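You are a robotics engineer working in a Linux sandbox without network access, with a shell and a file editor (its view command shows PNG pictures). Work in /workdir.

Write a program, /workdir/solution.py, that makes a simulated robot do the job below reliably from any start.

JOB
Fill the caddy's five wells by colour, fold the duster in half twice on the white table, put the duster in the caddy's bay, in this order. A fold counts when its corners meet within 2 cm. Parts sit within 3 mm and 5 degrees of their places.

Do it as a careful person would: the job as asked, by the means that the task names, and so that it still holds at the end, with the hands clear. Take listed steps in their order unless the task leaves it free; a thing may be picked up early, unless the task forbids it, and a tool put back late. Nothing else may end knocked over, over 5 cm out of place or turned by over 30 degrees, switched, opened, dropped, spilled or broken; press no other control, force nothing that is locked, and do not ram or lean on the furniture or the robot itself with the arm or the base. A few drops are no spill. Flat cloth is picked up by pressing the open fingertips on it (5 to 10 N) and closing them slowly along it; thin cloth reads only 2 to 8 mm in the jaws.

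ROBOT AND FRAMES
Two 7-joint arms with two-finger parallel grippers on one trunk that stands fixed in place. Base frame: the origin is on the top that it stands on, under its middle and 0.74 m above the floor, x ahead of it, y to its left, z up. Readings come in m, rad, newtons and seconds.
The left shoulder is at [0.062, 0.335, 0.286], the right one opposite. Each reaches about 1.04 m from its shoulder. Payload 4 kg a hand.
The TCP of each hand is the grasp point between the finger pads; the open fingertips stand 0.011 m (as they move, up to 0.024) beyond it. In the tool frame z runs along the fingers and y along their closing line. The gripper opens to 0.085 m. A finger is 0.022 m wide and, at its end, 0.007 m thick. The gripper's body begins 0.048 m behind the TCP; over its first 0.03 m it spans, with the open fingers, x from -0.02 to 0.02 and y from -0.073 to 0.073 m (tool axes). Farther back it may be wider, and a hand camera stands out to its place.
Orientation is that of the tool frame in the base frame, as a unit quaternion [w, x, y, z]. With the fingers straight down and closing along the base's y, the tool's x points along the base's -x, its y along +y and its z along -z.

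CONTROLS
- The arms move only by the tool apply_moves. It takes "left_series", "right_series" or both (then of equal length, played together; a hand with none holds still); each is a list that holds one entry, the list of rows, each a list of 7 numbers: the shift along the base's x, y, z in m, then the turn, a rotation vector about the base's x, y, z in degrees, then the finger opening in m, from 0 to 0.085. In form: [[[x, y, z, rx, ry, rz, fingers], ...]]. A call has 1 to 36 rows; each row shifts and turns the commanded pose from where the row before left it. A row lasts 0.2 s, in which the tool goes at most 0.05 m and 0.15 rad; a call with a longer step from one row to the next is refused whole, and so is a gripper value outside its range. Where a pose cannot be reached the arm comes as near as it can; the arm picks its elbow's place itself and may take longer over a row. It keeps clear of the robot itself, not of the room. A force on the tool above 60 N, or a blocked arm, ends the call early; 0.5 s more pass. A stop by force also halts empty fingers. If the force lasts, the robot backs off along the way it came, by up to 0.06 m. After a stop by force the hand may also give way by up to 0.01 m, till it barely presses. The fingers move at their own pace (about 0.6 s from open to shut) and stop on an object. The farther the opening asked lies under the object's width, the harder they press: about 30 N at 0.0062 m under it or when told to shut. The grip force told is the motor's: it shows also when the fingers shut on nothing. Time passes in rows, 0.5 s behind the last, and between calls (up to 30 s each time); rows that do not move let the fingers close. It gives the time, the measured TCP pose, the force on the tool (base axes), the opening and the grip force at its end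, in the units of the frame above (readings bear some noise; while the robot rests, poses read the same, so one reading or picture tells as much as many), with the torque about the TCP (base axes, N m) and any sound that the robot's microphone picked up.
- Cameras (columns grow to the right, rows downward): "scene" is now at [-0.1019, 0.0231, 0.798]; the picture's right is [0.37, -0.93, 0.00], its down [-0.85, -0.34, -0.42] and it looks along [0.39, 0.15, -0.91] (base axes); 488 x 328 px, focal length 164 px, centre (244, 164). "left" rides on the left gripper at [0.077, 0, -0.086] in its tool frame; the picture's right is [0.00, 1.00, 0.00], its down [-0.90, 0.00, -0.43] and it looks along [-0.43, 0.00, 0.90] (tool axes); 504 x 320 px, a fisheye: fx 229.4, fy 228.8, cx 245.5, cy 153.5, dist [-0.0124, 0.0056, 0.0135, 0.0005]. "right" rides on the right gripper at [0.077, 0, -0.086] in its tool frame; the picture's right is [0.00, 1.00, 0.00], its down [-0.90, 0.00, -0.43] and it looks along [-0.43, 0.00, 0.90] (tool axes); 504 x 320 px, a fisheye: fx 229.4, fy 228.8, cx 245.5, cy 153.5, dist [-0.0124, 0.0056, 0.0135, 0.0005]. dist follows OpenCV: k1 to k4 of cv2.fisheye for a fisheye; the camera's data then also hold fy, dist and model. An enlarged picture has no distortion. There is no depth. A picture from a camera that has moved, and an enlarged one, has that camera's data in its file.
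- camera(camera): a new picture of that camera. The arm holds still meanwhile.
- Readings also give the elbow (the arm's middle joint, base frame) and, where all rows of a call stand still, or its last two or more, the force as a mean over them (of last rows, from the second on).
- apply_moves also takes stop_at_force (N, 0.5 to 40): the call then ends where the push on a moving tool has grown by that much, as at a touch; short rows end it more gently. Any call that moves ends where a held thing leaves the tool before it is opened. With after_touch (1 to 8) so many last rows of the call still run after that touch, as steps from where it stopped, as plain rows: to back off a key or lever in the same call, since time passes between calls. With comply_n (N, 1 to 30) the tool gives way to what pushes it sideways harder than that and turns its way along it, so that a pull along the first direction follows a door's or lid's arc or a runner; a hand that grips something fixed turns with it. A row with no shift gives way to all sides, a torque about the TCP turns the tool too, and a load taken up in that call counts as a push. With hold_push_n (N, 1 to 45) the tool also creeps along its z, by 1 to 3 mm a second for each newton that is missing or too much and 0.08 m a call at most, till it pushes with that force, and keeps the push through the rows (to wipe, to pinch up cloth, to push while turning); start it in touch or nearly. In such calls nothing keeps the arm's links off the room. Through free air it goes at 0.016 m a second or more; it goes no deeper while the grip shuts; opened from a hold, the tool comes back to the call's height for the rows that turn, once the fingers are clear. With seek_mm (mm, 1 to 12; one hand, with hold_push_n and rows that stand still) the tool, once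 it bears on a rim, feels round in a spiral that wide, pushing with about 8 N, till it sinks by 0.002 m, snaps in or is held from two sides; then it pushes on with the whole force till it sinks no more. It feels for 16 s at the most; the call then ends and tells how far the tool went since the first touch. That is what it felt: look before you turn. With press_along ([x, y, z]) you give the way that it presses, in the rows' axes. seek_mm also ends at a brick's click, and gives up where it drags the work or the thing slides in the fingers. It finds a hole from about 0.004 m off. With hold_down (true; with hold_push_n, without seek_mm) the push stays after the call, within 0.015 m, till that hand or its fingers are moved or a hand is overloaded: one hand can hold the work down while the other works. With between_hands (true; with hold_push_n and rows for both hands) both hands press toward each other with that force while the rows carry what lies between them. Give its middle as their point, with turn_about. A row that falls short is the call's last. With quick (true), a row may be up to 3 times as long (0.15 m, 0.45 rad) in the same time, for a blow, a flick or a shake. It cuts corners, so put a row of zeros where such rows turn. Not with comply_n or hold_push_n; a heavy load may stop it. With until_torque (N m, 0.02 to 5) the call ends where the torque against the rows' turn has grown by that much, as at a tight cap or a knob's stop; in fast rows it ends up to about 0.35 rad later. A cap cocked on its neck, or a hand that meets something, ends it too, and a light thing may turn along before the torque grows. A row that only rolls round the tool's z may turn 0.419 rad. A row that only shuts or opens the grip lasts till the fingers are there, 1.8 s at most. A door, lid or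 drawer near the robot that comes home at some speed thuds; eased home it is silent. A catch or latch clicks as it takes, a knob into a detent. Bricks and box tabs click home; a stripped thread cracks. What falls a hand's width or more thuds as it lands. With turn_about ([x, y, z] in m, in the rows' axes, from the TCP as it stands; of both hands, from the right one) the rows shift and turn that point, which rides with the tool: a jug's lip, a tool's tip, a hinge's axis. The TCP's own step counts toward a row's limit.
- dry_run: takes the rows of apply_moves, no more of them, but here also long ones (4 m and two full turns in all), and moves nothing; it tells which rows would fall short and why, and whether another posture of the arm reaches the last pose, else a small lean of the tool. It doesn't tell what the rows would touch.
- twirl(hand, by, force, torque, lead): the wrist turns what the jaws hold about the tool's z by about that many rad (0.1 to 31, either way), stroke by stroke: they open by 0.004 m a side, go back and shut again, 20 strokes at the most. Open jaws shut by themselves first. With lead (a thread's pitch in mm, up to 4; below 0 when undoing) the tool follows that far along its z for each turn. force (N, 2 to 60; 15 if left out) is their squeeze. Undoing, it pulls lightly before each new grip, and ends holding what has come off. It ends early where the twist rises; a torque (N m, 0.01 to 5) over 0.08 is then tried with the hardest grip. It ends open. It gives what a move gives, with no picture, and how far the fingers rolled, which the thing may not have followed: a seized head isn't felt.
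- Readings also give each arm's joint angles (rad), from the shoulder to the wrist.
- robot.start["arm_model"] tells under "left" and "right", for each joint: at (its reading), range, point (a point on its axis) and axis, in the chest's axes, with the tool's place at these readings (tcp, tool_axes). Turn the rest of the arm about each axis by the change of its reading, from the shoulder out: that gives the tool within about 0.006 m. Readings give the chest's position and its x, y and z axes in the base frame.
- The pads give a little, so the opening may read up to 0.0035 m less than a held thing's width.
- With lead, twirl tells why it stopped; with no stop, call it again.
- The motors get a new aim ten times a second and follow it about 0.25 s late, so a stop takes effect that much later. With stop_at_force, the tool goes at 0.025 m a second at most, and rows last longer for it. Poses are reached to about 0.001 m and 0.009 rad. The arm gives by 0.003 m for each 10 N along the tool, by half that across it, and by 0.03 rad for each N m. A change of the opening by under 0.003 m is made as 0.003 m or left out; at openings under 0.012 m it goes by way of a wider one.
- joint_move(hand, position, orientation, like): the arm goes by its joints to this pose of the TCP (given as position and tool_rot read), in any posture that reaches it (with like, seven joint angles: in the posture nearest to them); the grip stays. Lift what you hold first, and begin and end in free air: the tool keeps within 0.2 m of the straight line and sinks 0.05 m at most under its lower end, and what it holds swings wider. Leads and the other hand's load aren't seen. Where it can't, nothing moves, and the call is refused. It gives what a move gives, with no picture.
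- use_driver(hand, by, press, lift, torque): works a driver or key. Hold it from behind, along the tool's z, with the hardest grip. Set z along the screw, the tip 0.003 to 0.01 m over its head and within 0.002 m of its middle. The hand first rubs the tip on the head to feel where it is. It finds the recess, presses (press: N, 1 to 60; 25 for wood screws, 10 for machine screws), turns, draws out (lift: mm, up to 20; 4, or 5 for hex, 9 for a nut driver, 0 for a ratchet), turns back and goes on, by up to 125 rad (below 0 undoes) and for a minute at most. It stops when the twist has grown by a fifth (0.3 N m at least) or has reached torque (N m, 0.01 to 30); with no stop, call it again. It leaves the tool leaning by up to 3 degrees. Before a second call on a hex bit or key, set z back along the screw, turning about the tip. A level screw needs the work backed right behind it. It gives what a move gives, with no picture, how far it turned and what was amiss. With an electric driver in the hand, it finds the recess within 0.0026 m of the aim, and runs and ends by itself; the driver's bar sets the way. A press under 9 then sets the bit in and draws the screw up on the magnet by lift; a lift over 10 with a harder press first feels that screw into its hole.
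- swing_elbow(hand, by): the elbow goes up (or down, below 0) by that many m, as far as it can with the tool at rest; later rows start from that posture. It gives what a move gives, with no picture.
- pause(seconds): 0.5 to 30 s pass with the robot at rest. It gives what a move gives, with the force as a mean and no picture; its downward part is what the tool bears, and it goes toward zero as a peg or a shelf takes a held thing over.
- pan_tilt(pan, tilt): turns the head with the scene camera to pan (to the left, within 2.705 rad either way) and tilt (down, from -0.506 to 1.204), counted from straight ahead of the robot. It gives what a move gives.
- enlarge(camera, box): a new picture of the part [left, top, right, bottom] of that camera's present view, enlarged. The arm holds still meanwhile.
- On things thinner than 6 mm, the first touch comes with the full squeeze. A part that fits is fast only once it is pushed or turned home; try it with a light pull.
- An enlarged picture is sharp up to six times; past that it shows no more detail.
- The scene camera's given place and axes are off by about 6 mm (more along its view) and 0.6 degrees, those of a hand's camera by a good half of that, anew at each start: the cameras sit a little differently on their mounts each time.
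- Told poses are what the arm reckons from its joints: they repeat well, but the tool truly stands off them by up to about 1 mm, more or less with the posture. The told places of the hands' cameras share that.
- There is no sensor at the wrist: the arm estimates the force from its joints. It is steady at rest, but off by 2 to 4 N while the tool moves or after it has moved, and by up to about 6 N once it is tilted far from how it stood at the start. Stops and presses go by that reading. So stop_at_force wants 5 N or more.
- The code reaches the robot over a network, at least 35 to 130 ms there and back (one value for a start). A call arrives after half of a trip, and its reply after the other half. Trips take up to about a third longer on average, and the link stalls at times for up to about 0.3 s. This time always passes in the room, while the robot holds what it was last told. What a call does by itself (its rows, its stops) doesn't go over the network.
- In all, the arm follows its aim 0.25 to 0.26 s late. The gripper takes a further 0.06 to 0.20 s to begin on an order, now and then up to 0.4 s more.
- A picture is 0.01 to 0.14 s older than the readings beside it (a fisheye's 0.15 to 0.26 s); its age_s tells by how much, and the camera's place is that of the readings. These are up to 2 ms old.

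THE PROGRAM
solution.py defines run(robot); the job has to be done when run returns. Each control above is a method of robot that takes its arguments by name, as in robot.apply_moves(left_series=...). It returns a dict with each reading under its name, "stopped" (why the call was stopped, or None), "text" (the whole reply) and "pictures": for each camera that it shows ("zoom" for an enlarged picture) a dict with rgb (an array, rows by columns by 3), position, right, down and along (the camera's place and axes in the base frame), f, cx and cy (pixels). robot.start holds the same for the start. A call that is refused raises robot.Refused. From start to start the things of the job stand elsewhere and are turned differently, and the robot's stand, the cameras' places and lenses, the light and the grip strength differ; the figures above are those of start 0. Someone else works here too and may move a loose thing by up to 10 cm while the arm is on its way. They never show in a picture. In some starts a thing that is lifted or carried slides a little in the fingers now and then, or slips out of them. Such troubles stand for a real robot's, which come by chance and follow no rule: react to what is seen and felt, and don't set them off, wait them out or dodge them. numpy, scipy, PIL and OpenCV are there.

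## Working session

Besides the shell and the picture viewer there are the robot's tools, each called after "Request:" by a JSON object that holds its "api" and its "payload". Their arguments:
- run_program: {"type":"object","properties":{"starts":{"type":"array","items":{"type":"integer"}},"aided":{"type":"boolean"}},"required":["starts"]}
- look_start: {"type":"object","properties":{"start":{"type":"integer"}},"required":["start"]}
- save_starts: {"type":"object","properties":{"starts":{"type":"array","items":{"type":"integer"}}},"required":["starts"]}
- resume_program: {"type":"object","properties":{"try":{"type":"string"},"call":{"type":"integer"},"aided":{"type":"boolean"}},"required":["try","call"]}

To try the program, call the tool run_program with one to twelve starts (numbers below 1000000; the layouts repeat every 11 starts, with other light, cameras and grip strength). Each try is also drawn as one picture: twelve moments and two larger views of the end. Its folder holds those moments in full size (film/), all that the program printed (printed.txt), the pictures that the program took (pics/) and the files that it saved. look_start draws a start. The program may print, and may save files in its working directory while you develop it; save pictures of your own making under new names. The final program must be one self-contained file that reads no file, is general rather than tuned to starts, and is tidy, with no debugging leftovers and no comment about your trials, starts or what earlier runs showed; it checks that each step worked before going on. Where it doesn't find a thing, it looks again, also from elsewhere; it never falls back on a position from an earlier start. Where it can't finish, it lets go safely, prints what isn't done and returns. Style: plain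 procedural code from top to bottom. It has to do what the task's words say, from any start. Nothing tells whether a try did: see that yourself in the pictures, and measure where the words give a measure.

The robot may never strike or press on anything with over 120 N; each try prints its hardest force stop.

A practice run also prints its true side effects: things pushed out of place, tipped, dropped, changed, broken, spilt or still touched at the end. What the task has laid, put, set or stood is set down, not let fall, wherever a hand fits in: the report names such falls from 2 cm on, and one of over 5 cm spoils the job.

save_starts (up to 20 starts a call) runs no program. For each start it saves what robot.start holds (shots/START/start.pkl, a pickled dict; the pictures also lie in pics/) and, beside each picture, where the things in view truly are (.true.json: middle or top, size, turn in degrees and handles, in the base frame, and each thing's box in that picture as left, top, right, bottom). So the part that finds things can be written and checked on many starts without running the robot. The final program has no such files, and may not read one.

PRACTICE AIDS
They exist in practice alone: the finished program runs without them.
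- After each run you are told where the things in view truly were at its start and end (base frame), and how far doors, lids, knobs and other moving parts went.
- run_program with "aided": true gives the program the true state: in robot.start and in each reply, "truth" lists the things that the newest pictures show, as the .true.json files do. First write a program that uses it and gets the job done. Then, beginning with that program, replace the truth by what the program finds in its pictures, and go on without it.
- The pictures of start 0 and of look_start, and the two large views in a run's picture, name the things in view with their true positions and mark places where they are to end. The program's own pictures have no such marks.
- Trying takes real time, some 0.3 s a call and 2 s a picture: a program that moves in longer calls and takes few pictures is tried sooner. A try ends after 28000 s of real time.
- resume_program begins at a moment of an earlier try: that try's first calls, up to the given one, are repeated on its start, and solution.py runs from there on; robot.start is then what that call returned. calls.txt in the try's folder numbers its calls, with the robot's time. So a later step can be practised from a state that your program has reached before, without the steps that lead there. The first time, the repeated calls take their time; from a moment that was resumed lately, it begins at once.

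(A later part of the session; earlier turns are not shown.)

```bash
cd /workdir && ls && wc -l src/* && cat build.sh && cat src/a_head.py src/b_arm.py
```

```text
__pycache__
build.sh
dev
pics
runs
shots
solution.py
src
start0
   45 src/a_head.py
  368 src/b_arm.py
  161 src/c_see.py
  101 src/d_table.py
  300 src/e_find.py
  361 src/f_wells.py
  154 src/g_duster.py
  180 src/h_cloth.py
  218 src/i_fold.py
   43 src/z_run.py
 1931 total
#!/bin/bash
cd /workdir; cat src/*.py $@ dev/hook.py > solution.py; python3 -m py_compile solution.py && wc -l solution.py
"""Fill the caddy's wells by colour, spread and fold the duster, lay it in the caddy's bay."""
import itertools

import cv2
import numpy as np
from scipy import ndimage, optimize
from scipy.spatial.transform import Rotation

HANDS = ("left", "right")
OPEN = 0.085
UP = np.array([0.0, 0.0, 1.0])

# What the program knows at the moment: the robot, its last readings and what it has seen.
S = {}


class Stuck(Exception):
    """A step that cannot be finished."""


def unit(v):
    v = np.asarray(v, float)
    return v / (np.linalg.norm(v) + 1e-12)


def wrap(deg):
    return (deg + 180.0) % 360.0 - 180.0


def heading(v):
    return np.degrees(np.arctan2(v[1], v[0]))


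def toward(deg):
    return np.array([np.cos(np.radians(deg)), np.sin(np.radians(deg))])


def at(xy, z):
    return np.array([xy[0], xy[1], z], float)


def other(hand):
    return HANDS[1 - HANDS.index(hand)]


# ---------------------------------------------------------------- arms
# A pose is [x, y, z, yaw, lean, side, opening]: the camera's side of the tool faces the heading
# yaw, the wrist leans that way by lean and sideways by side (degrees). Yaw is not wrapped, so that
# it also tells how the wrist is wound.

UPPER_ARM, FOREARM, WRIST_TO_TCP = 0.421, 0.314, 0.3095
CELL = 0.01
MAP_X, MAP_Y = np.arange(-0.3, 0.85, CELL), np.arange(-0.95, 0.96, CELL)
MAP = np.dstack(np.meshgrid(MAP_X, MAP_Y, indexing="ij"))
POST = [([0.01, 0, 0], [0.01, 0, 0.09], 0.05), ([0, 0, 0.1], [-0.08, 0, 0.7], 0.035)]


def make_pose(xy, z, yaw, lean=0.0, side=0.0, opening=OPEN):
    return np.array([xy[0], xy[1], z, yaw, lean, side, opening], float)


def changed(pose, shift=(0, 0, 0), z=None, opening=None):
    new = pose.copy()
    new[:len(shift)] += shift
    if z is not None:
        new[2] = z
    if opening is not None:
        new[6] = opening
    return new


def axes_of(pose):
    return Rotation.from_euler("ZYX", pose[..., 3:6], degrees=True).as_matrix() * [1.0, -1.0, -1.0]


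def tipping(way, angle):
    """The turn that tips an upright tool so that its wrist leads along way."""
    return Rotation.from_rotvec(np.cross(UP, at(way, 0)) * np.radians(angle)).as_matrix()


def oriented(pose, axes):
    """The pose with the tool's axes replaced, its yaw wound as before."""
    yaw, lean, side = Rotation.from_matrix(axes * [1, -1, -1]).as_euler("ZYX", degrees=True)
    return make_pose(pose, pose[2], pose[3] + wrap(yaw - pose[3]), lean, side, pose[6])


def wrist_of(pose):
    return pose[..., :3] - WRIST_TO_TCP * axes_of(pose)[..., 2]


def bearing(hand, pose):
    """Heading of the wrist as seen from the shoulder."""
    return heading(wrist_of(pose) - S["shoulder"][hand])


def wound(hand, pose):
    """The same pose with the yaw at which the wrist is wound least."""
    new = pose.copy()
    new[3] = bearing(hand, pose) + wrap(pose[3] - bearing(hand, pose))
    return new


def measured_axes(hand):
    w, x, y, z = S["now"][hand + "_tool_rot"]
    return Rotation.from_quat([x, y, z, w]).as_matrix()


def measured(hand):
    """The pose that the readings give, with the opening last asked."""
    pose = oriented(S["aim"][hand], measured_axes(hand))
    pose[:3] = S["now"][hand + "_position"]
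    return pose


def resync(hand):
    """Takes the aim from the readings and the winding from the last joint."""
    pose = measured(hand)
    roll = np.degrees(S["now"][hand + "_joint angles"][6]) * (-1 if hand == "left" else 1)
    expected = bearing(hand, pose) + roll
    pose[3] = expected + wrap(pose[3] - expected)
    S["aim"][hand] = pose


def posture(hand, poses):
    """Elbow, wrist and the room left to the joint limits (below 0: out of reach), elbow up."""
    poses = np.atleast_2d(poses)
    shoulder, axes, wrist = S["shoulder"][hand], axes_of(poses), wrist_of(poses)
    span = wrist - shoulder
    length, flat = np.linalg.norm(span, axis=1), np.hypot(span[:, 0], span[:, 1])
    cosine = (UPPER_ARM ** 2 + length ** 2 - FOREARM ** 2) / (2 * UPPER_ARM * length)
    rise = np.arctan2(span[:, 2], flat) + np.arccos(np.clip(cosine, -1, 1))
    out = span * [1, 1, 0] / flat[:, None]
    elbow = shoulder + UPPER_ARM * (out * np.cos(rise)[:, None] + UP * np.sin(rise)[:, None])
    forearm = (wrist - elbow) / FOREARM
    bent = np.arccos(np.clip(np.sum(forearm * axes[:, :, 2], axis=1), -1, 1))
    hinge = np.cross(forearm, axes[:, :, 2])
    outward = np.cross(axes[:, :, 2], hinge)
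    roll = np.degrees(np.arctan2(np.sum(outward * axes[:, :, 1], axis=1), np.sum(outward * axes[:, :, 0], axis=1)))
    nominal = poses[:, 3] - heading(span.T)
    roll = np.radians(nominal + wrap(roll - nominal))
    room = np.min([(length - 0.255) * 5, (0.715 - length) * 5, (flat - 0.12) * 5, 1.97 - bent, bent - 0.2,
                   2.85 - np.abs(roll)], axis=0)
    return elbow, wrist, room


def tool_balls(opening):
    """Balls (x, y, z, radius in the tool frame) that cover the fingers, the gripper and its camera."""
    finger, knuckle = opening / 2 + 0.004, 0.035 + opening * 0.25
    balls = [(0, s * finger, z, 0.011) for s in (-1, 1) for z in (0.012, -0.005)]
    balls += [(0, s * (finger + 0.008), -0.028, 0.015) for s in (-1, 1)]
    balls += [(0, s * knuckle, z, 0.02) for s in (-1, 0, 1) for z in (-0.068, -0.09)]
    balls += [(0.08, s * 0.012, -0.098, 0.024) for s in (-1, 1)] + [(0.05, 0, -0.13, 0.03)]
    balls += [(0, 0, z, 0.045) for z in (-0.12, -0.17, -0.22, -0.27, -0.31)]
    return np.array(balls)


def to_segment(points, a, b):
    a, b = np.asarray(a, float), np.asarray(b, float)
    along = np.sum((points - a) * (b - a), axis=-1) / (np.sum((b - a) ** 2, axis=-1) + 1e-12)
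    return np.linalg.norm(points - a - np.clip(along, 0, 1)[..., None] * (b - a), axis=-1)


def balls_at(poses, load=0.0):
    """The tool's balls at poses; load is how far something in the jaws hangs below the TCP."""
    poses = np.atleast_2d(poses)
    balls = tool_balls(poses[:, 6].max())
    centres = poses[:, None, :3] + np.einsum("nij,kj->nki", axes_of(poses), balls[:, :3])
    radii = balls[:, 3]
    if load:
        centres = np.concatenate([centres, poses[:, None, :3] - UP * (load - 0.02)], axis=1)
        radii = np.append(radii, 0.02)
    return centres, radii


def gap_to_robot(hand, poses, load=0.0):
    """For each pose, the arm's gap to the post, the arms' feet and its own upper arm."""
    centres, radii = balls_at(poses, load)
    elbow, wrist, _ = posture(hand, poses)
    shoulder = S["shoulder"][hand]
    parts = POST + [(s * [1, 1, 0], s, 0.052) for s in S["shoulder"].values()]
    gaps = [(to_segment(centres, a, b) - r - radii).min(1) for a, b, r in parts]
    gaps.append((to_segment(centres, shoulder, elbow[:, None]) - 0.05 - radii).min(1))
    links = np.concatenate([np.linspace(elbow, wrist, 6), np.linspace(elbow, shoulder, 6)])
    gaps += [to_segment(links, a, b).min(0) - r - 0.05 for a, b, r in POST]
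    return np.min(gaps, axis=0)


def gap_between(poses):
    """The gap between the two arms, for each of the poses of both."""
    arms = []
    for hand in HANDS:
        centres, radii = balls_at(poses[hand])
        elbow, wrist, _ = posture(hand, poses[hand])
        links = np.concatenate([np.linspace(elbow, wrist, 6), np.linspace(elbow, S["shoulder"][hand], 7)])
        arms.append((np.concatenate([centres, links.transpose(1, 0, 2)], axis=1), np.append(radii, [0.05] * 13)))
    (a, a_radii), (b, b_radii) = arms
    return (np.linalg.norm(a[:, :, None] - b[:, None], axis=3) - a_radii[:, None] - b_radii).min((1, 2))


def beside_things(poses, things, load):
    """The tool's balls, the things (x, y, radius, height) near them and the level gaps between them."""
    centres, radii = balls_at(poses, load)
    flat = centres[..., :2].reshape(-1, 2)
    things = np.vstack([things, [9, 9, 0, 0]])
    near = np.all((things[:, :2] > flat.min(0) - 0.12) & (things[:, :2] < flat.max(0) + 0.12), axis=1)
    things = things[near | (things[:, 0] == 9)]
    beside = np.hypot(centres[:, :, None, 0] - things[:, 0], centres[:, :, None, 1] - things[:, 1]) - things[:, 2]
    return centres, radii, things, np.maximum(beside, 0)


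def gap_to_things(poses, things, load=0.0):
    """Least gap between the tool at poses and things."""
    centres, radii, things, beside = beside_things(poses, things, load)
    return (np.hypot(beside, np.maximum(centres[:, :, None, 2] - things[:, 3], 0)) - radii[:, None]).min()


def gap_to_table(poses):
    """Least height over the table of the gripper's body, its camera and the wrist."""
    centres, radii = balls_at(poses)
    return (centres[:, 6:, 2] - radii[6:]).min()


def lowest_clear(poses, things, load, margins):
    """For each pose, the lowest z at which the tool passes over the things with the margin."""
    centres, radii, things, beside = beside_things(poses, things, load)
    over = (radii[None, :, None] + margins[:, None, None]) ** 2 - beside ** 2
    needed = np.where(over > 0, things[:, 3] + np.sqrt(np.maximum(over, 0)), -1).max(2)
    return (needed - centres[..., 2]).max(1) + poses[:, 2]


def fits(hand, poses, things, room=0.02, gap=0.01):
    """Whether the arm reaches all the poses without touching anything."""
    return (posture(hand, poses)[2].min() > room and gap_to_robot(hand, poses).min() > gap
            and gap_to_things(poses, things) > gap)


def line(start, end, step=0.04, turn=7.5):
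    """Poses a row apart from start (left out) to end; the opening is set at once."""
    angle = np.degrees(Rotation.from_matrix(axes_of(start).T @ axes_of(end)).magnitude())
    angle = max(angle, np.abs(end - start)[3:6].max())
    count = max(1, int(np.ceil(max(np.linalg.norm((end - start)[:3]) / step, angle / turn) - 1e-6)))
    poses = np.linspace(start, end, count + 1)[1:]
    poses[:, 6] = end[6]
    return poses


def through(start, stops, step=0.04):
    stops = [start] + list(stops)
    return np.concatenate([line(a, b, step) for a, b in zip(stops, stops[1:])])


def together(start, stops, step=0.02):
    """Poses a row apart for the hands in stops, which reach each stop at the same time."""
    paths = {hand: [] for hand in stops[0]}
    for stop in stops:
        count = max(len(line(start[hand], stop[hand], step)) for hand in paths)
        for hand in paths:
            paths[hand].append(np.linspace(changed(start[hand], opening=stop[hand][6]), stop[hand], count + 1)[1:])
        start = stop
    return {hand: np.concatenate(parts) for hand, parts in paths.items()}


def paced(poses, step, turn=0.135):
    """The way through poses (the first one left out), cut into rows of equal effort."""
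    axes = axes_of(poses)
    turns = Rotation.from_matrix(axes[1:] @ axes[:-1].transpose(0, 2, 1)).magnitude()
    effort = np.maximum(np.linalg.norm(np.diff(poses[:, :3], axis=0), axis=1) / step, turns / turn)
    effort = np.concatenate([[0], np.cumsum(effort + 1e-9)])
    marks = np.linspace(0, effort[-1], int(np.ceil(effort[-1])) + 1)[1:]
    rows = np.array([np.interp(marks, effort, column) for column in poses.T]).T
    rows[:, 6] = poses[-1, 6]
    return rows


def rows_of(start, poses):
    chain = np.vstack([start, poses])
    axes = axes_of(chain)
    turns = Rotation.from_matrix(axes[1:] @ axes[:-1].transpose(0, 2, 1)).as_rotvec(degrees=True)
    return np.hstack([np.diff(chain[:, :3], axis=0), turns, np.clip(chain[1:, 6:], 0, OPEN)]).tolist()


def in_reach(hand, poses):
    """Asks the robot whether it can follow the poses from where the hand stands."""
    keep = np.unique(np.round(np.linspace(0, len(poses) - 1, min(len(poses), 36))).astype(int))
    try:
        reply = S["robot"].dry_run(**{hand + "_series": [rows_of(S["aim"][hand], poses[keep])]})
    except S["robot"].Refused:
        return False
    return "fall short" not in reply["text"]


def play(paths, **options):
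    """Plays the poses of one or both hands; tells whether they got to the end."""
    count = max(len(poses) for poses in paths.values())
    paths = {hand: np.vstack([poses] + [poses[-1]] * (count - len(poses))) for hand, poses in paths.items()}
    calls = -(-count // 36)
    for part in np.array_split(np.arange(count), calls):
        series = {hand + "_series": [rows_of(S["aim"][hand], poses[part])] for hand, poses in paths.items()}
        S["now"] = S["robot"].apply_moves(**series, **options)
        arrived = not S["now"]["stopped"]
        for hand, poses in paths.items():
            S["aim"][hand] = poses[part[-1]].copy()
            off = np.abs(measured(hand) - S["aim"][hand])
            missed = off[:3].max() > 0.008 or off[3:6].max() > 3
            if S["now"]["stopped"] or missed or "hold_push_n" in options:
                S["aim"][hand] = measured(hand)
            arrived = arrived and not missed
        if not arrived:
            return False
    return True


def move(hand, *stops, step=0.04, **options):
    return play({hand: through(S["aim"][hand], stops, step)}, **options)


def move_together(*stops, step=0.02, **options):
    return play(together(S["aim"], stops, step), **options)


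def grip(hand, opening):
    return move(hand, changed(S["aim"][hand], opening=opening))


def width(hand):
    return S["now"][hand + "_width"]


def rest(seconds=0.5):
    S["now"] = S["robot"].pause(seconds=seconds)


def route(hand, start, goal, shape, things, load, least):
    """A clear way round the shoulder, as low as may be, or None; shape bends it and twists the tool."""
    shoulder = S["shoulder"][hand][:2]
    a, b = start[:2] - shoulder, goal[:2] - shoulder
    t = np.linspace(0, 1, 31)
    bump = np.sin(np.pi * t)
    radius = np.linalg.norm(a) * (1 - t) + np.linalg.norm(b) * t + bump * (shape[0] * (1 - t) + shape[1] * t)
    poses = np.linspace(start, goal, len(t))
    poses[:, :2] = shoulder + radius[:, None] * toward(heading(a) * (1 - t) + heading(b) * t).T
    poses[:, 3] += bump * shape[2]
    poses[:, 6] = max(start[6], goal[6], width(hand))
    ease = np.minimum(1, 5 * bump)
    z = np.maximum(lowest_clear(poses, things, load, 0.003 + 0.019 * ease), least)
    z[[0, -1]] = np.maximum(z[[0, -1]], [start[2], goal[2]])
    run = np.concatenate([[0], np.cumsum(np.linalg.norm(np.diff(poses[:, :2], axis=0), axis=1))])
    for _ in range(12):
        poses[:, 2] = (ndimage.maximum_filter1d(z, 3) - np.abs(run[:, None] - run) * (1.0 if load else 0.4)).max(1)
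        if poses[:, 2].max() > 0.5:
            return None
        tight = (posture(hand, poses)[2] < 0.03 * ease - 0.03) | (gap_to_robot(hand, poses, load) < 0.022 * ease - 0.01)
        if not tight[1:-1].any():
            apart = gap_between({hand: poses, other(hand): S["aim"][other(hand)]}) > 0.025 * ease - 0.01
            return np.vstack([start, poses, goal]) if apart[1:-1].all() else None
        z = np.where(tight, poses[:, 2] + 0.025, z)
    return None


def travel(hand, goal, load=0.0, least=0.1, step=0.042, things=None):
    """Takes the hand to goal by a clear way; a load is kept low over open table. Tells if it got there."""
    start = S["aim"][hand]
    things = obstacles() if things is None else things
    far = np.linalg.norm(goal[:2] - start[:2]) > 0.1
    bends = (0.0, -0.14, -0.07, 0.07, 0.14) if load and far else (0.0,)
    ways = []
    for shapes in (itertools.product(bends, bends, (0, -50, 50) if load and far else (0,)),
                   ((b, b, twist) for b in (0.0, -0.08, 0.08, 0.16) for twist in (0, -45, 45))):
        for shape in shapes:
            poses = route(hand, start, goal, shape, things, load, least)
            if poses is not None:
                poses = paced(poses, step, 0.1 if load else 0.135)
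                ways.append((len(poses) + (drop_risk(poses, load) if load else 0), poses))
        if ways and (load or min(way[1][:, 2].max() for way in ways) < max(start[2], goal[2]) + 0.08):
            break
    for _, poses in sorted(ways, key=lambda way: way[0])[:5]:
        if in_reach(hand, poses):
            return play({hand: poses})
    return False


def parked(hand):
    s = 1 if hand == "left" else -1
    return make_pose(S["shoulder"][hand][:2] + 0.3 * toward(60 * s), 0.38, 75 * s, -10, opening=S["aim"][hand][6])


def unwind(hand, goal):
    """Goes by the joints to goal, elbow up and wrist unwound."""
    x, y, z, w = Rotation.from_matrix(axes_of(goal)).as_quat()
    s = -1 if hand == "left" else 1
    first = s * np.radians(bearing(hand, goal))
    S["now"] = S["robot"].joint_move(hand=hand, position=goal[:3].tolist(), orientation=[w, x, y, z],
                                     like=[first, 0.2, 0, 1.5, 0, 1.4, s * np.radians(goal[3]) - first])
    resync(hand)


def park(*hands):
    """Takes the hands up and aside, out of the head camera's view of the table's middle."""
    for hand in hands:
        goal = parked(hand)
        if np.abs(S["aim"][hand] - goal)[:3].max() < 0.01:
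            continue
        if abs(S["now"][hand + "_joint angles"][2]) < 0.5 and travel(hand, goal, least=0.14):
            continue
        now = S["aim"][hand]
        move(hand, changed(now, z=max(now[2], 0.4)), changed(now, (min(0, 0.38 - now[0]), 0), z=0.41))
        try:
            unwind(hand, goal)
        except S["robot"].Refused:
            if not travel(hand, goal):
                raise Stuck(f"the {hand} arm can't get out of the way")
```

```bash
cd /workdir && cat src/g_duster.py src/h_cloth.py
```

```text
# ---------------------------------------------------------------- seeing the duster

SIDE = 0.309
FINE = 0.001


def left_of(way):
    return np.array([-way[1], way[0]])


def duster_patch(pic, places, z):
    """Which of the places belong to the largest orange patch on the table."""
    orange = (from_above(pic, colour_map(pic, "orange"), places, z) > 0.5) & (places[..., 0] < S["edge"] + 0.01)
    labels, count = ndimage.label(orange)
    if not count:
        return orange
    return ndimage.binary_fill_holes(labels == 1 + np.argmax(np.bincount(labels[orange])[1:]))


def map_duster(pic, spots, z):
    """What the picture shows round the spots, seen from above: places, the duster's patch and its shade."""
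    low, high = spots.min(0) - 0.04, spots.max(0) + 0.04
    places = np.dstack(np.meshgrid(np.arange(low[0], high[0], FINE), np.arange(low[1], high[1], FINE), indexing="ij"))
    shade = np.log(from_above(pic, pic["balanced"][..., 1], places, z, 1.0) + 0.02).astype(np.float32)
    return {"pic": pic, "places": places, "patch": duster_patch(pic, places, z), "shade": shade}


def see_duster(z=0.002):
    """Maps the duster with the head's camera, or with a hand's where that can't see it."""
    for hand, place in [("scene", None)] + [(h, (0.2, y)) for y in (0, 0.3, -0.3) for h in HANDS]:
        if hand == "scene" or view(hand, at(place, 0), 0.45, 10, (0, 40, -40)):
            wide = look(hand, [[x, y, 0] for x in (-0.15, 0.65) for y in (-0.6, 0.6)] if hand == "scene" else None)
            spots = MAP[duster_patch(wide, MAP, z)]
            if len(spots) > 50:
                close = look(hand, [around(spot, 0.03, z, z) for spot in spots[::5]])
                return map_duster(close, spots, z)
    raise Stuck("the duster was not found on the table")


def nudged(image, shift):
    """The map as seen shift (in cells) further on."""
    return cv2.warpAffine(image, np.array([[1, 0, -shift[1]], [0, 1, -shift[0]]], float), image.shape[::-1],
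                          borderMode=cv2.BORDER_REPLICATE)


def along_line(image, way, first, last):
    """The map's mean from first to last cells along way."""
    steps = np.arange(first, last + 1, 2)
    return sum(nudged(image, way * step) for step in steps) / len(steps)


def free_depth(seen, tip, inward):
    """How far in from a corner's tip the cloth lies smooth."""
    depths = np.arange(0.018, 0.08, 0.002)
    spots = tip + depths[:, None, None] * inward + np.linspace(-0.006, 0.006, 5)[:, None] * left_of(inward)
    cells = np.moveaxis((spots - seen["places"][0, 0]) / FINE, 2, 0)
    shade = ndimage.map_coordinates(ndimage.gaussian_filter(seen["shade"], 1.5), cells, order=1, mode="nearest")
    rough = np.abs(shade - np.median(shade[:4])).max(1) > 0.2
    return depths[np.argmax(rough)] if rough.any() else depths[-1]


def find_corners(seen):
    """The duster's corners that show, where two dark hems end at a right angle, the clearest first."""
    shade, patch = ndimage.gaussian_filter(seen["shade"], 0.8), seen["patch"].astype(np.float32)
    turns = np.arange(0, 360, 10)
    arms = np.zeros((2, len(turns)) + patch.shape, np.float32)
    for k, turn in enumerate(turns):
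        way = toward(turn)
        across = left_of(way) * 5.5
        inner, outer = nudged(shade, across) - shade, nudged(shade, -across) - shade
        hem = np.clip(np.minimum(np.minimum(inner, outer + 0.08), 0.95 - inner) / 0.28, 0, 1) * patch * nudged(patch, across)
        for side, sign in enumerate((1, -1)):
            beyond = along_line(hem, sign * way, -15, -7)
            arms[side, (k + side * 18) % 36] = along_line(hem, sign * way, 7, 25) - 0.5 * beyond
    scores = np.array([np.minimum(arms[0], np.roll(arms[1], -spread, axis=0)) - 0.04 * abs(spread - 9) for spread in (8, 9, 10)])
    best = scores.max((0, 1))
    corners = []
    for i, j in np.argwhere((best == ndimage.maximum_filter(best, 21)) & (best > 0.45)):
        spread, k = np.unravel_index(np.argmax(scores[:, :, i, j]), scores.shape[:2])
        inward = toward(turns[k] + 40 + 5 * spread)
        tip = seen["places"][i, j] - 0.0035 * inward
        outside = np.round([i, j] + 11 * toward(heading(inward) + np.array([-110, 110, 180])).T).astype(int)
        bare = 1 - patch[tuple(np.clip(outside, 0, np.array(patch.shape) - 1).T)].mean()
        if all(np.linalg.norm(tip - corner["tip"]) > 0.01 for corner in corners):
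            corners.append({"tip": tip, "inward": inward, "clear": best[i, j], "bare": bare, "depth": free_depth(seen, tip, inward)})
    return sorted(corners, key=lambda corner: -corner["clear"])


def outline_of(seen):
    contours, _ = cv2.findContours(seen["patch"].astype(np.uint8), cv2.RETR_EXTERNAL, cv2.CHAIN_APPROX_NONE)
    return seen["places"][0, 0] + max(contours, key=len)[:, 0, ::-1] * FINE


def four_corners(seen):
    """The corners of a four-sided patch, anticlockwise, from the outline's run beside each, and how much each tip falls short."""
    outline = outline_of(seen)
    box = cv2.boxPoints(cv2.minAreaRect((outline * 1000).astype(np.float32))).astype(float) / 1000
    box = box[np.argsort(heading((box - box.mean(0)).T))]
    corners = []
    for k, rough in enumerate(box):
        ways = [unit(box[k - 3] - rough), unit(box[k - 1] - rough)]
        tip = outline[np.argmin((outline - rough) @ (ways[0] + ways[1]))]
        lines = []
        for way, across in (ways, ways[::-1]):
            along, off = (outline - tip) @ way, (outline - tip) @ across
            near = (along > 0.018) & (along < 0.07) & (off < 0.018)
            if near.sum() > 20:
                lines.append(cv2.fitLine((outline[near] * 1000).astype(np.float32), cv2.DIST_HUBER, 0, 0.01, 0.01).ravel())
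        if len(lines) == 2:
            normals = np.array([left_of(fit[:2]) for fit in lines], float)
            tip = np.linalg.lstsq(normals, [normal @ fit[2:] / 1000 for normal, fit in zip(normals, lines)], rcond=0.3)[0]
        corners.append(tip)
    return np.array(corners), np.array([np.linalg.norm(outline - tip, axis=1).min() for tip in corners])


def sides_of(corners):
    return np.linalg.norm(np.roll(corners, -1, axis=0) - corners, axis=1)


def share_open(seen):
    return seen["patch"].sum() * (FINE / SIDE) ** 2


def unmoved(seen):
    """Whether the head's camera shows no cloth beside the place where the duster was seen."""
    if seen["pic"]["camera"] != "scene":
        return True
    spots = seen["places"][seen["patch"]][::400]
    places = square(spots.mean(0), 0.33, 0.002)
    pic = look("scene", [around(spot, 0.07) for spot in spots])
    now, before = (from_above(p, colour_map(p, "orange"), places, 0.002) > 0.5 for p in (pic, seen["pic"]))
    new = now & ~ndimage.binary_dilation(before, iterations=2) & (places[..., 0] < S["edge"] - 0.005)
    new &= ndimage.binary_propagation(now & before, mask=now)
    trace("unmoved", new.sum(), now.sum())
    return new.sum() < 60


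def flat_square(seen):
    """The corners of the duster if it lies spread out flat, else None."""
    corners, short = four_corners(seen)
    for found in find_corners(seen):
        off = np.linalg.norm(corners - found["tip"], axis=1)
        if found["clear"] > 0.9 and found["bare"] > 0.9 and off.min() < 0.016:
            corners[np.argmin(off)], short[np.argmin(off)] = found["tip"], 0
    trace("square", share_open(seen), sides_of(corners), short)
    return corners if share_open(seen) > 0.95 and np.abs(sides_of(corners) - SIDE).max() < 0.02 and short.max() < 0.02 else None


def folded_corners(seen, way):
    """The corners of the folded duster, anticlockwise, first the two of the side that faces way."""
    corners = four_corners(seen)[0]
    return np.roll(corners, -np.argmax((corners + np.roll(corners, -1, axis=0)) @ way), axis=0)


# ---------------------------------------------------------------- pinching and laying cloth

# Ways of laying hanging cloth. stops: how far before their end the hands pass, how high, and how far
# they are tipped ahead. The cloth ends from behind to ahead of the hands and half to either side.
KITE = dict(stops=((-0.37, 0.44, 0), (-0.35, 0.4, 0), (0, 0.05, 0)), behind=0.38, ahead=0.03, half=0.07, overhang=-0.06, ease=45)
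SHEET = dict(stops=((-0.33, 0.34, 0), (-0.32, 0.31, 0), (-0.265, 0.275, 0), (-0.16, 0.165, 0), (-0.06, 0.065, 0), (0, 0.036, 0)),
             behind=0.285, ahead=0.025, half=0.155, overhang=0.1, ease=30)
STRIP = dict(stops=((-0.2, 0.2, 0), (-0.19, 0.175, 0), (-0.13, 0.145, 0), (-0.07, 0.1, 0), (-0.03, 0.05, 0), (0, 0.032, 0)),
             behind=0.15, ahead=0.01, half=0.155, overhang=0.05, ease=15)
PACK = dict(stops=((-0.23, 0.195, 0), (-0.22, 0.17, 0), (-0.16, 0.14, 10), (-0.1, 0.095, 30), (-0.06, 0.058, 40),
                   (-0.035, 0.041, 45), (0, 0.041, 45)), behind=0.155, ahead=0.01, half=0.08, overhang=0.05, ease=0)
EASINGS = np.array(sorted(itertools.product(range(-30, 31, 10), repeat=2), key=lambda tilt: np.hypot(*tilt)))
TIPS = 0.0225  # how far the half-shut fingertips stand beyond the TCP


def eased(hand, pose, most):
    """The pose, tilted as little as the arm needs, or None; on the table the jaws stay level."""
    tilts = EASINGS[(np.hypot(*EASINGS.T) <= most) & ((EASINGS[:, 1] == 0) | (pose[2] > 0.045))]
    poses = np.tile(pose, (len(tilts), 1))
    poses[:, 4:6] += tilts
    poses = poses[posture(hand, poses)[2] > 0.04][:12]
    good = poses[gap_to_robot(hand, poses) > 0.012] if len(poses) else poses
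    return good[0] if len(good) else None


def passable(paths, things):
    """Whether the hands can follow the paths, clear of things and of each other."""
    return (all(fits(hand, poses, things, 0.0, 0.005) for hand, poses in paths.items())
            and (len(paths) < 2 or gap_between(paths).min() > 0.005))


def pinch_poses(hand, spot, closing, opening):
    """The poses in which the hand can pinch at spot, closing along that heading."""
    poses = []
    for yaw in (closing + 90, closing - 90):
        pose = eased(hand, wound(hand, make_pose(spot, 0.025, yaw, opening=opening)), 20)
        if pose is not None:
            pose[:2] -= TIPS * axes_of(pose)[:2, 2]
            if fits(hand, np.array([pose, changed(pose, z=0.1)]), obstacles(duster=False), 0.0):
                poses.append(pose)
    return poses


def pinch_choices(*pinches):
    """All ways in which the hands can make the pinches (spot, closing, opening), one each."""
    choices = []
    for hands in itertools.permutations(HANDS, len(pinches)):
        poses = [pinch_poses(hand, *pinch) for hand, pinch in zip(hands, pinches)]
        choices += [dict(zip(hands, choice)) for choice in itertools.product(*poses)]
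    return [grips for grips in choices if len(grips) < 2 or gap_between(grips).min() > 0.015]


def carried(grips, place, turn, way, tilt, ease):
    """The grips moved as one, their middle to place, turned and tipped; None if they can't get there."""
    middle = np.mean([pose[:3] for pose in grips.values()], axis=0)
    turning = tipping(way, tilt) @ Rotation.from_euler("z", turn, degrees=True).as_matrix()
    moved = {}
    for hand, pose in grips.items():
        new = oriented(changed(pose, (0, 0, 0, turn), opening=0.0), turning @ axes_of(pose))
        new[:3] = place + turning @ (pose[:3] - middle)
        moved[hand] = eased(hand, new, ease)
        if moved[hand] is None:
            return None
    return moved


def places_to_lay(lay, way):
    """Where the hands may end so that the cloth lies on the open table, and what each place costs."""
    things = obstacles(duster=False)
    feet = [[0.01, 0, 0.055]] + [[*shoulder[:2], 0.07] for shoulder in S["shoulder"].values()]
    things = np.vstack([feet, things[:, :3] + np.outer(things[:, 3] > 0.1, [0, 0, 0.03])])[:, None]
    middles = np.array(list(itertools.product(np.arange(0.15, 0.5, 0.015), np.arange(-0.21, 0.22, 0.03))))
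    ends = middles + way * (lay["behind"] - lay["ahead"]) / 2
    along, across = (things[..., :2] - ends) @ way, np.abs((things[..., :2] - ends) @ left_of(way))
    good = np.ones(len(ends), bool)
    for behind, gap, overhang in ((lay["behind"], 0.025, -0.008), (-lay["stops"][0][0], 0.0, lay["overhang"])):
        beyond = np.maximum(np.maximum(-behind - along, along - lay["ahead"]), 0)
        good &= (np.hypot(beyond, np.maximum(across - lay["half"], 0)) - things[..., 2]).min(0) > gap
        good &= ends[:, 0] + max(way[0] * lay["ahead"], -way[0] * behind) + lay["half"] * abs(way[1]) < S["edge"] + overhang
    return ends[good], np.linalg.norm(middles[good] - [0.31, 0], axis=1)


def plan_lay(choices, leads, lay, liked):
    """Picks grips among the choices and the stops by which they lay the cloth on the table, or None.

    leads are the headings, as the cloth is held now, that may go first; liked(grips) are the best to lay along.
    """
    options = []
    for direction in range(-180, 180, 15):
        ends, costs = places_to_lay(lay, toward(direction))
        for grips, lead in itertools.product(choices, leads):
            turn = wrap(direction - lead)
            winding = max(abs(pose[3] - bearing(hand, pose)) + 2 * abs(pose[4]) for hand, pose in grips.items())
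            cost = 0.0004 * abs(turn) + 0.0002 * winding + 0.002 * np.abs(wrap(direction - np.array(liked(grips)))).min()
            options += [(cost + extra, grips, turn, toward(direction), end) for end, extra in zip(ends, costs)]
    things, top = obstacles(duster=False), lay["stops"][0][1]
    for cost, grips, turn, way, end in sorted(options, key=lambda option: option[0])[:6000]:
        stops = []
        for back, z, tilt in lay["stops"][::-1]:
            stops.insert(0, carried(grips, at(end + back * way, z), turn, way, tilt, lay["ease"]))
            if stops[0] is None:
                break
        else:
            middle = np.mean([pose[:3] for pose in grips.values()], axis=0)
            stops.insert(0, carried(grips, at(middle, max(middle[2], min(top, 0.3))), 0, way, 0, lay["ease"]))
            if stops[0] is not None and passable(together(grips, stops, 0.05), things):
                trace("plan", cost, turn, way, end, {hand: pose[3:6] for hand, pose in grips.items()})
                return {"grips": grips, "stops": stops, "way": way}
    trace("no plan", len(choices), len(options))
    return None


def holding(*hands):
    return all(S["aim"][hand][6] == 0 and width(hand) > 0.0006 for hand in hands)


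def press_and_slide(hands, openings, force):
    """Brings the fingertips down on the cloth and takes the jaws through the openings while they press."""
    for hand in hands:
        move(hand, changed(S["aim"][hand], z=0.005), step=0.004, stop_at_force=5)
    rows = {hand: np.array([changed(S["aim"][hand], opening=opening) for opening in openings]) for hand in hands}
    play(rows, hold_push_n=force, press_along=[0, 0, -1])
    rest()


def pinch(grips, seen):
    """Pinches the cloth in the poses, if it still lies as seen; tells whether the jaws hold it."""
    for hand, pose in grips.items():
        if not travel(hand, changed(pose, z=0.1), things=obstacles(duster=False)):
            return False
    if not move_together({hand: changed(pose, z=0.075) for hand, pose in grips.items()}) or not unmoved(seen):
        return False
    move_together({hand: changed(pose, z=0.045) for hand, pose in grips.items()})
    opening = max(pose[6] for pose in grips.values())
    press_and_slide(grips, [opening] * 2 + list(np.linspace(opening, 0, 5)), 7)
    trace("pinched", [(hand, measured(hand)[2], width(hand)) for hand in grips])
    return holding(*grips)


def follow(plan):
    """Lifts the cloth and lays it by the plan; tells whether it is still held at the end."""
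    done = move_together(*plan["stops"][:2], step=0.025)
    rest()
    done = done and holding(*plan["grips"]) and move_together(*plan["stops"][2:], step=0.018)
    rest()
    trace("laid", done, [width(hand) for hand in plan["grips"]])
    return done and holding(*plan["grips"])


def let_go(*hands, opening=0.022):
    """Opens the jaws and draws the hands back along their fingers."""
    play({hand: np.array([changed(S["aim"][hand], opening=max(opening, S["aim"][hand][6]))] * 3) for hand in hands})
    move_together({hand: changed(S["aim"][hand], -0.07 * axes_of(S["aim"][hand])[:, 2]) for hand in hands})


def kite_headings(grips):
    return [90 if "left" in grips else -90]


def put_down():
    """Gets the duster out of the hands, laid on the table, and the arms out of the way."""
    rest()
    held = sorted((hand for hand in HANDS if holding(hand)), key=lambda hand: S["aim"][hand][0])
    for hand in HANDS:
        now = S["aim"][hand]
        if hand not in held[:1] and now[2] < 0.35:
            let_go(hand)
        elif hand not in held[:1]:
            grip(hand, 0.03)
    if held:
        hand = held[0]
        if S["aim"][hand][2] > 0.07:
            park(other(hand))
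            plan = plan_lay([{hand: S["aim"][hand]}], range(0, 360, 45), KITE, kite_headings)
            if plan is None or not follow(plan):
                move(hand, changed(S["aim"][hand], z=0.06), stop_at_force=10)
        let_go(hand)
    park(*HANDS)
```

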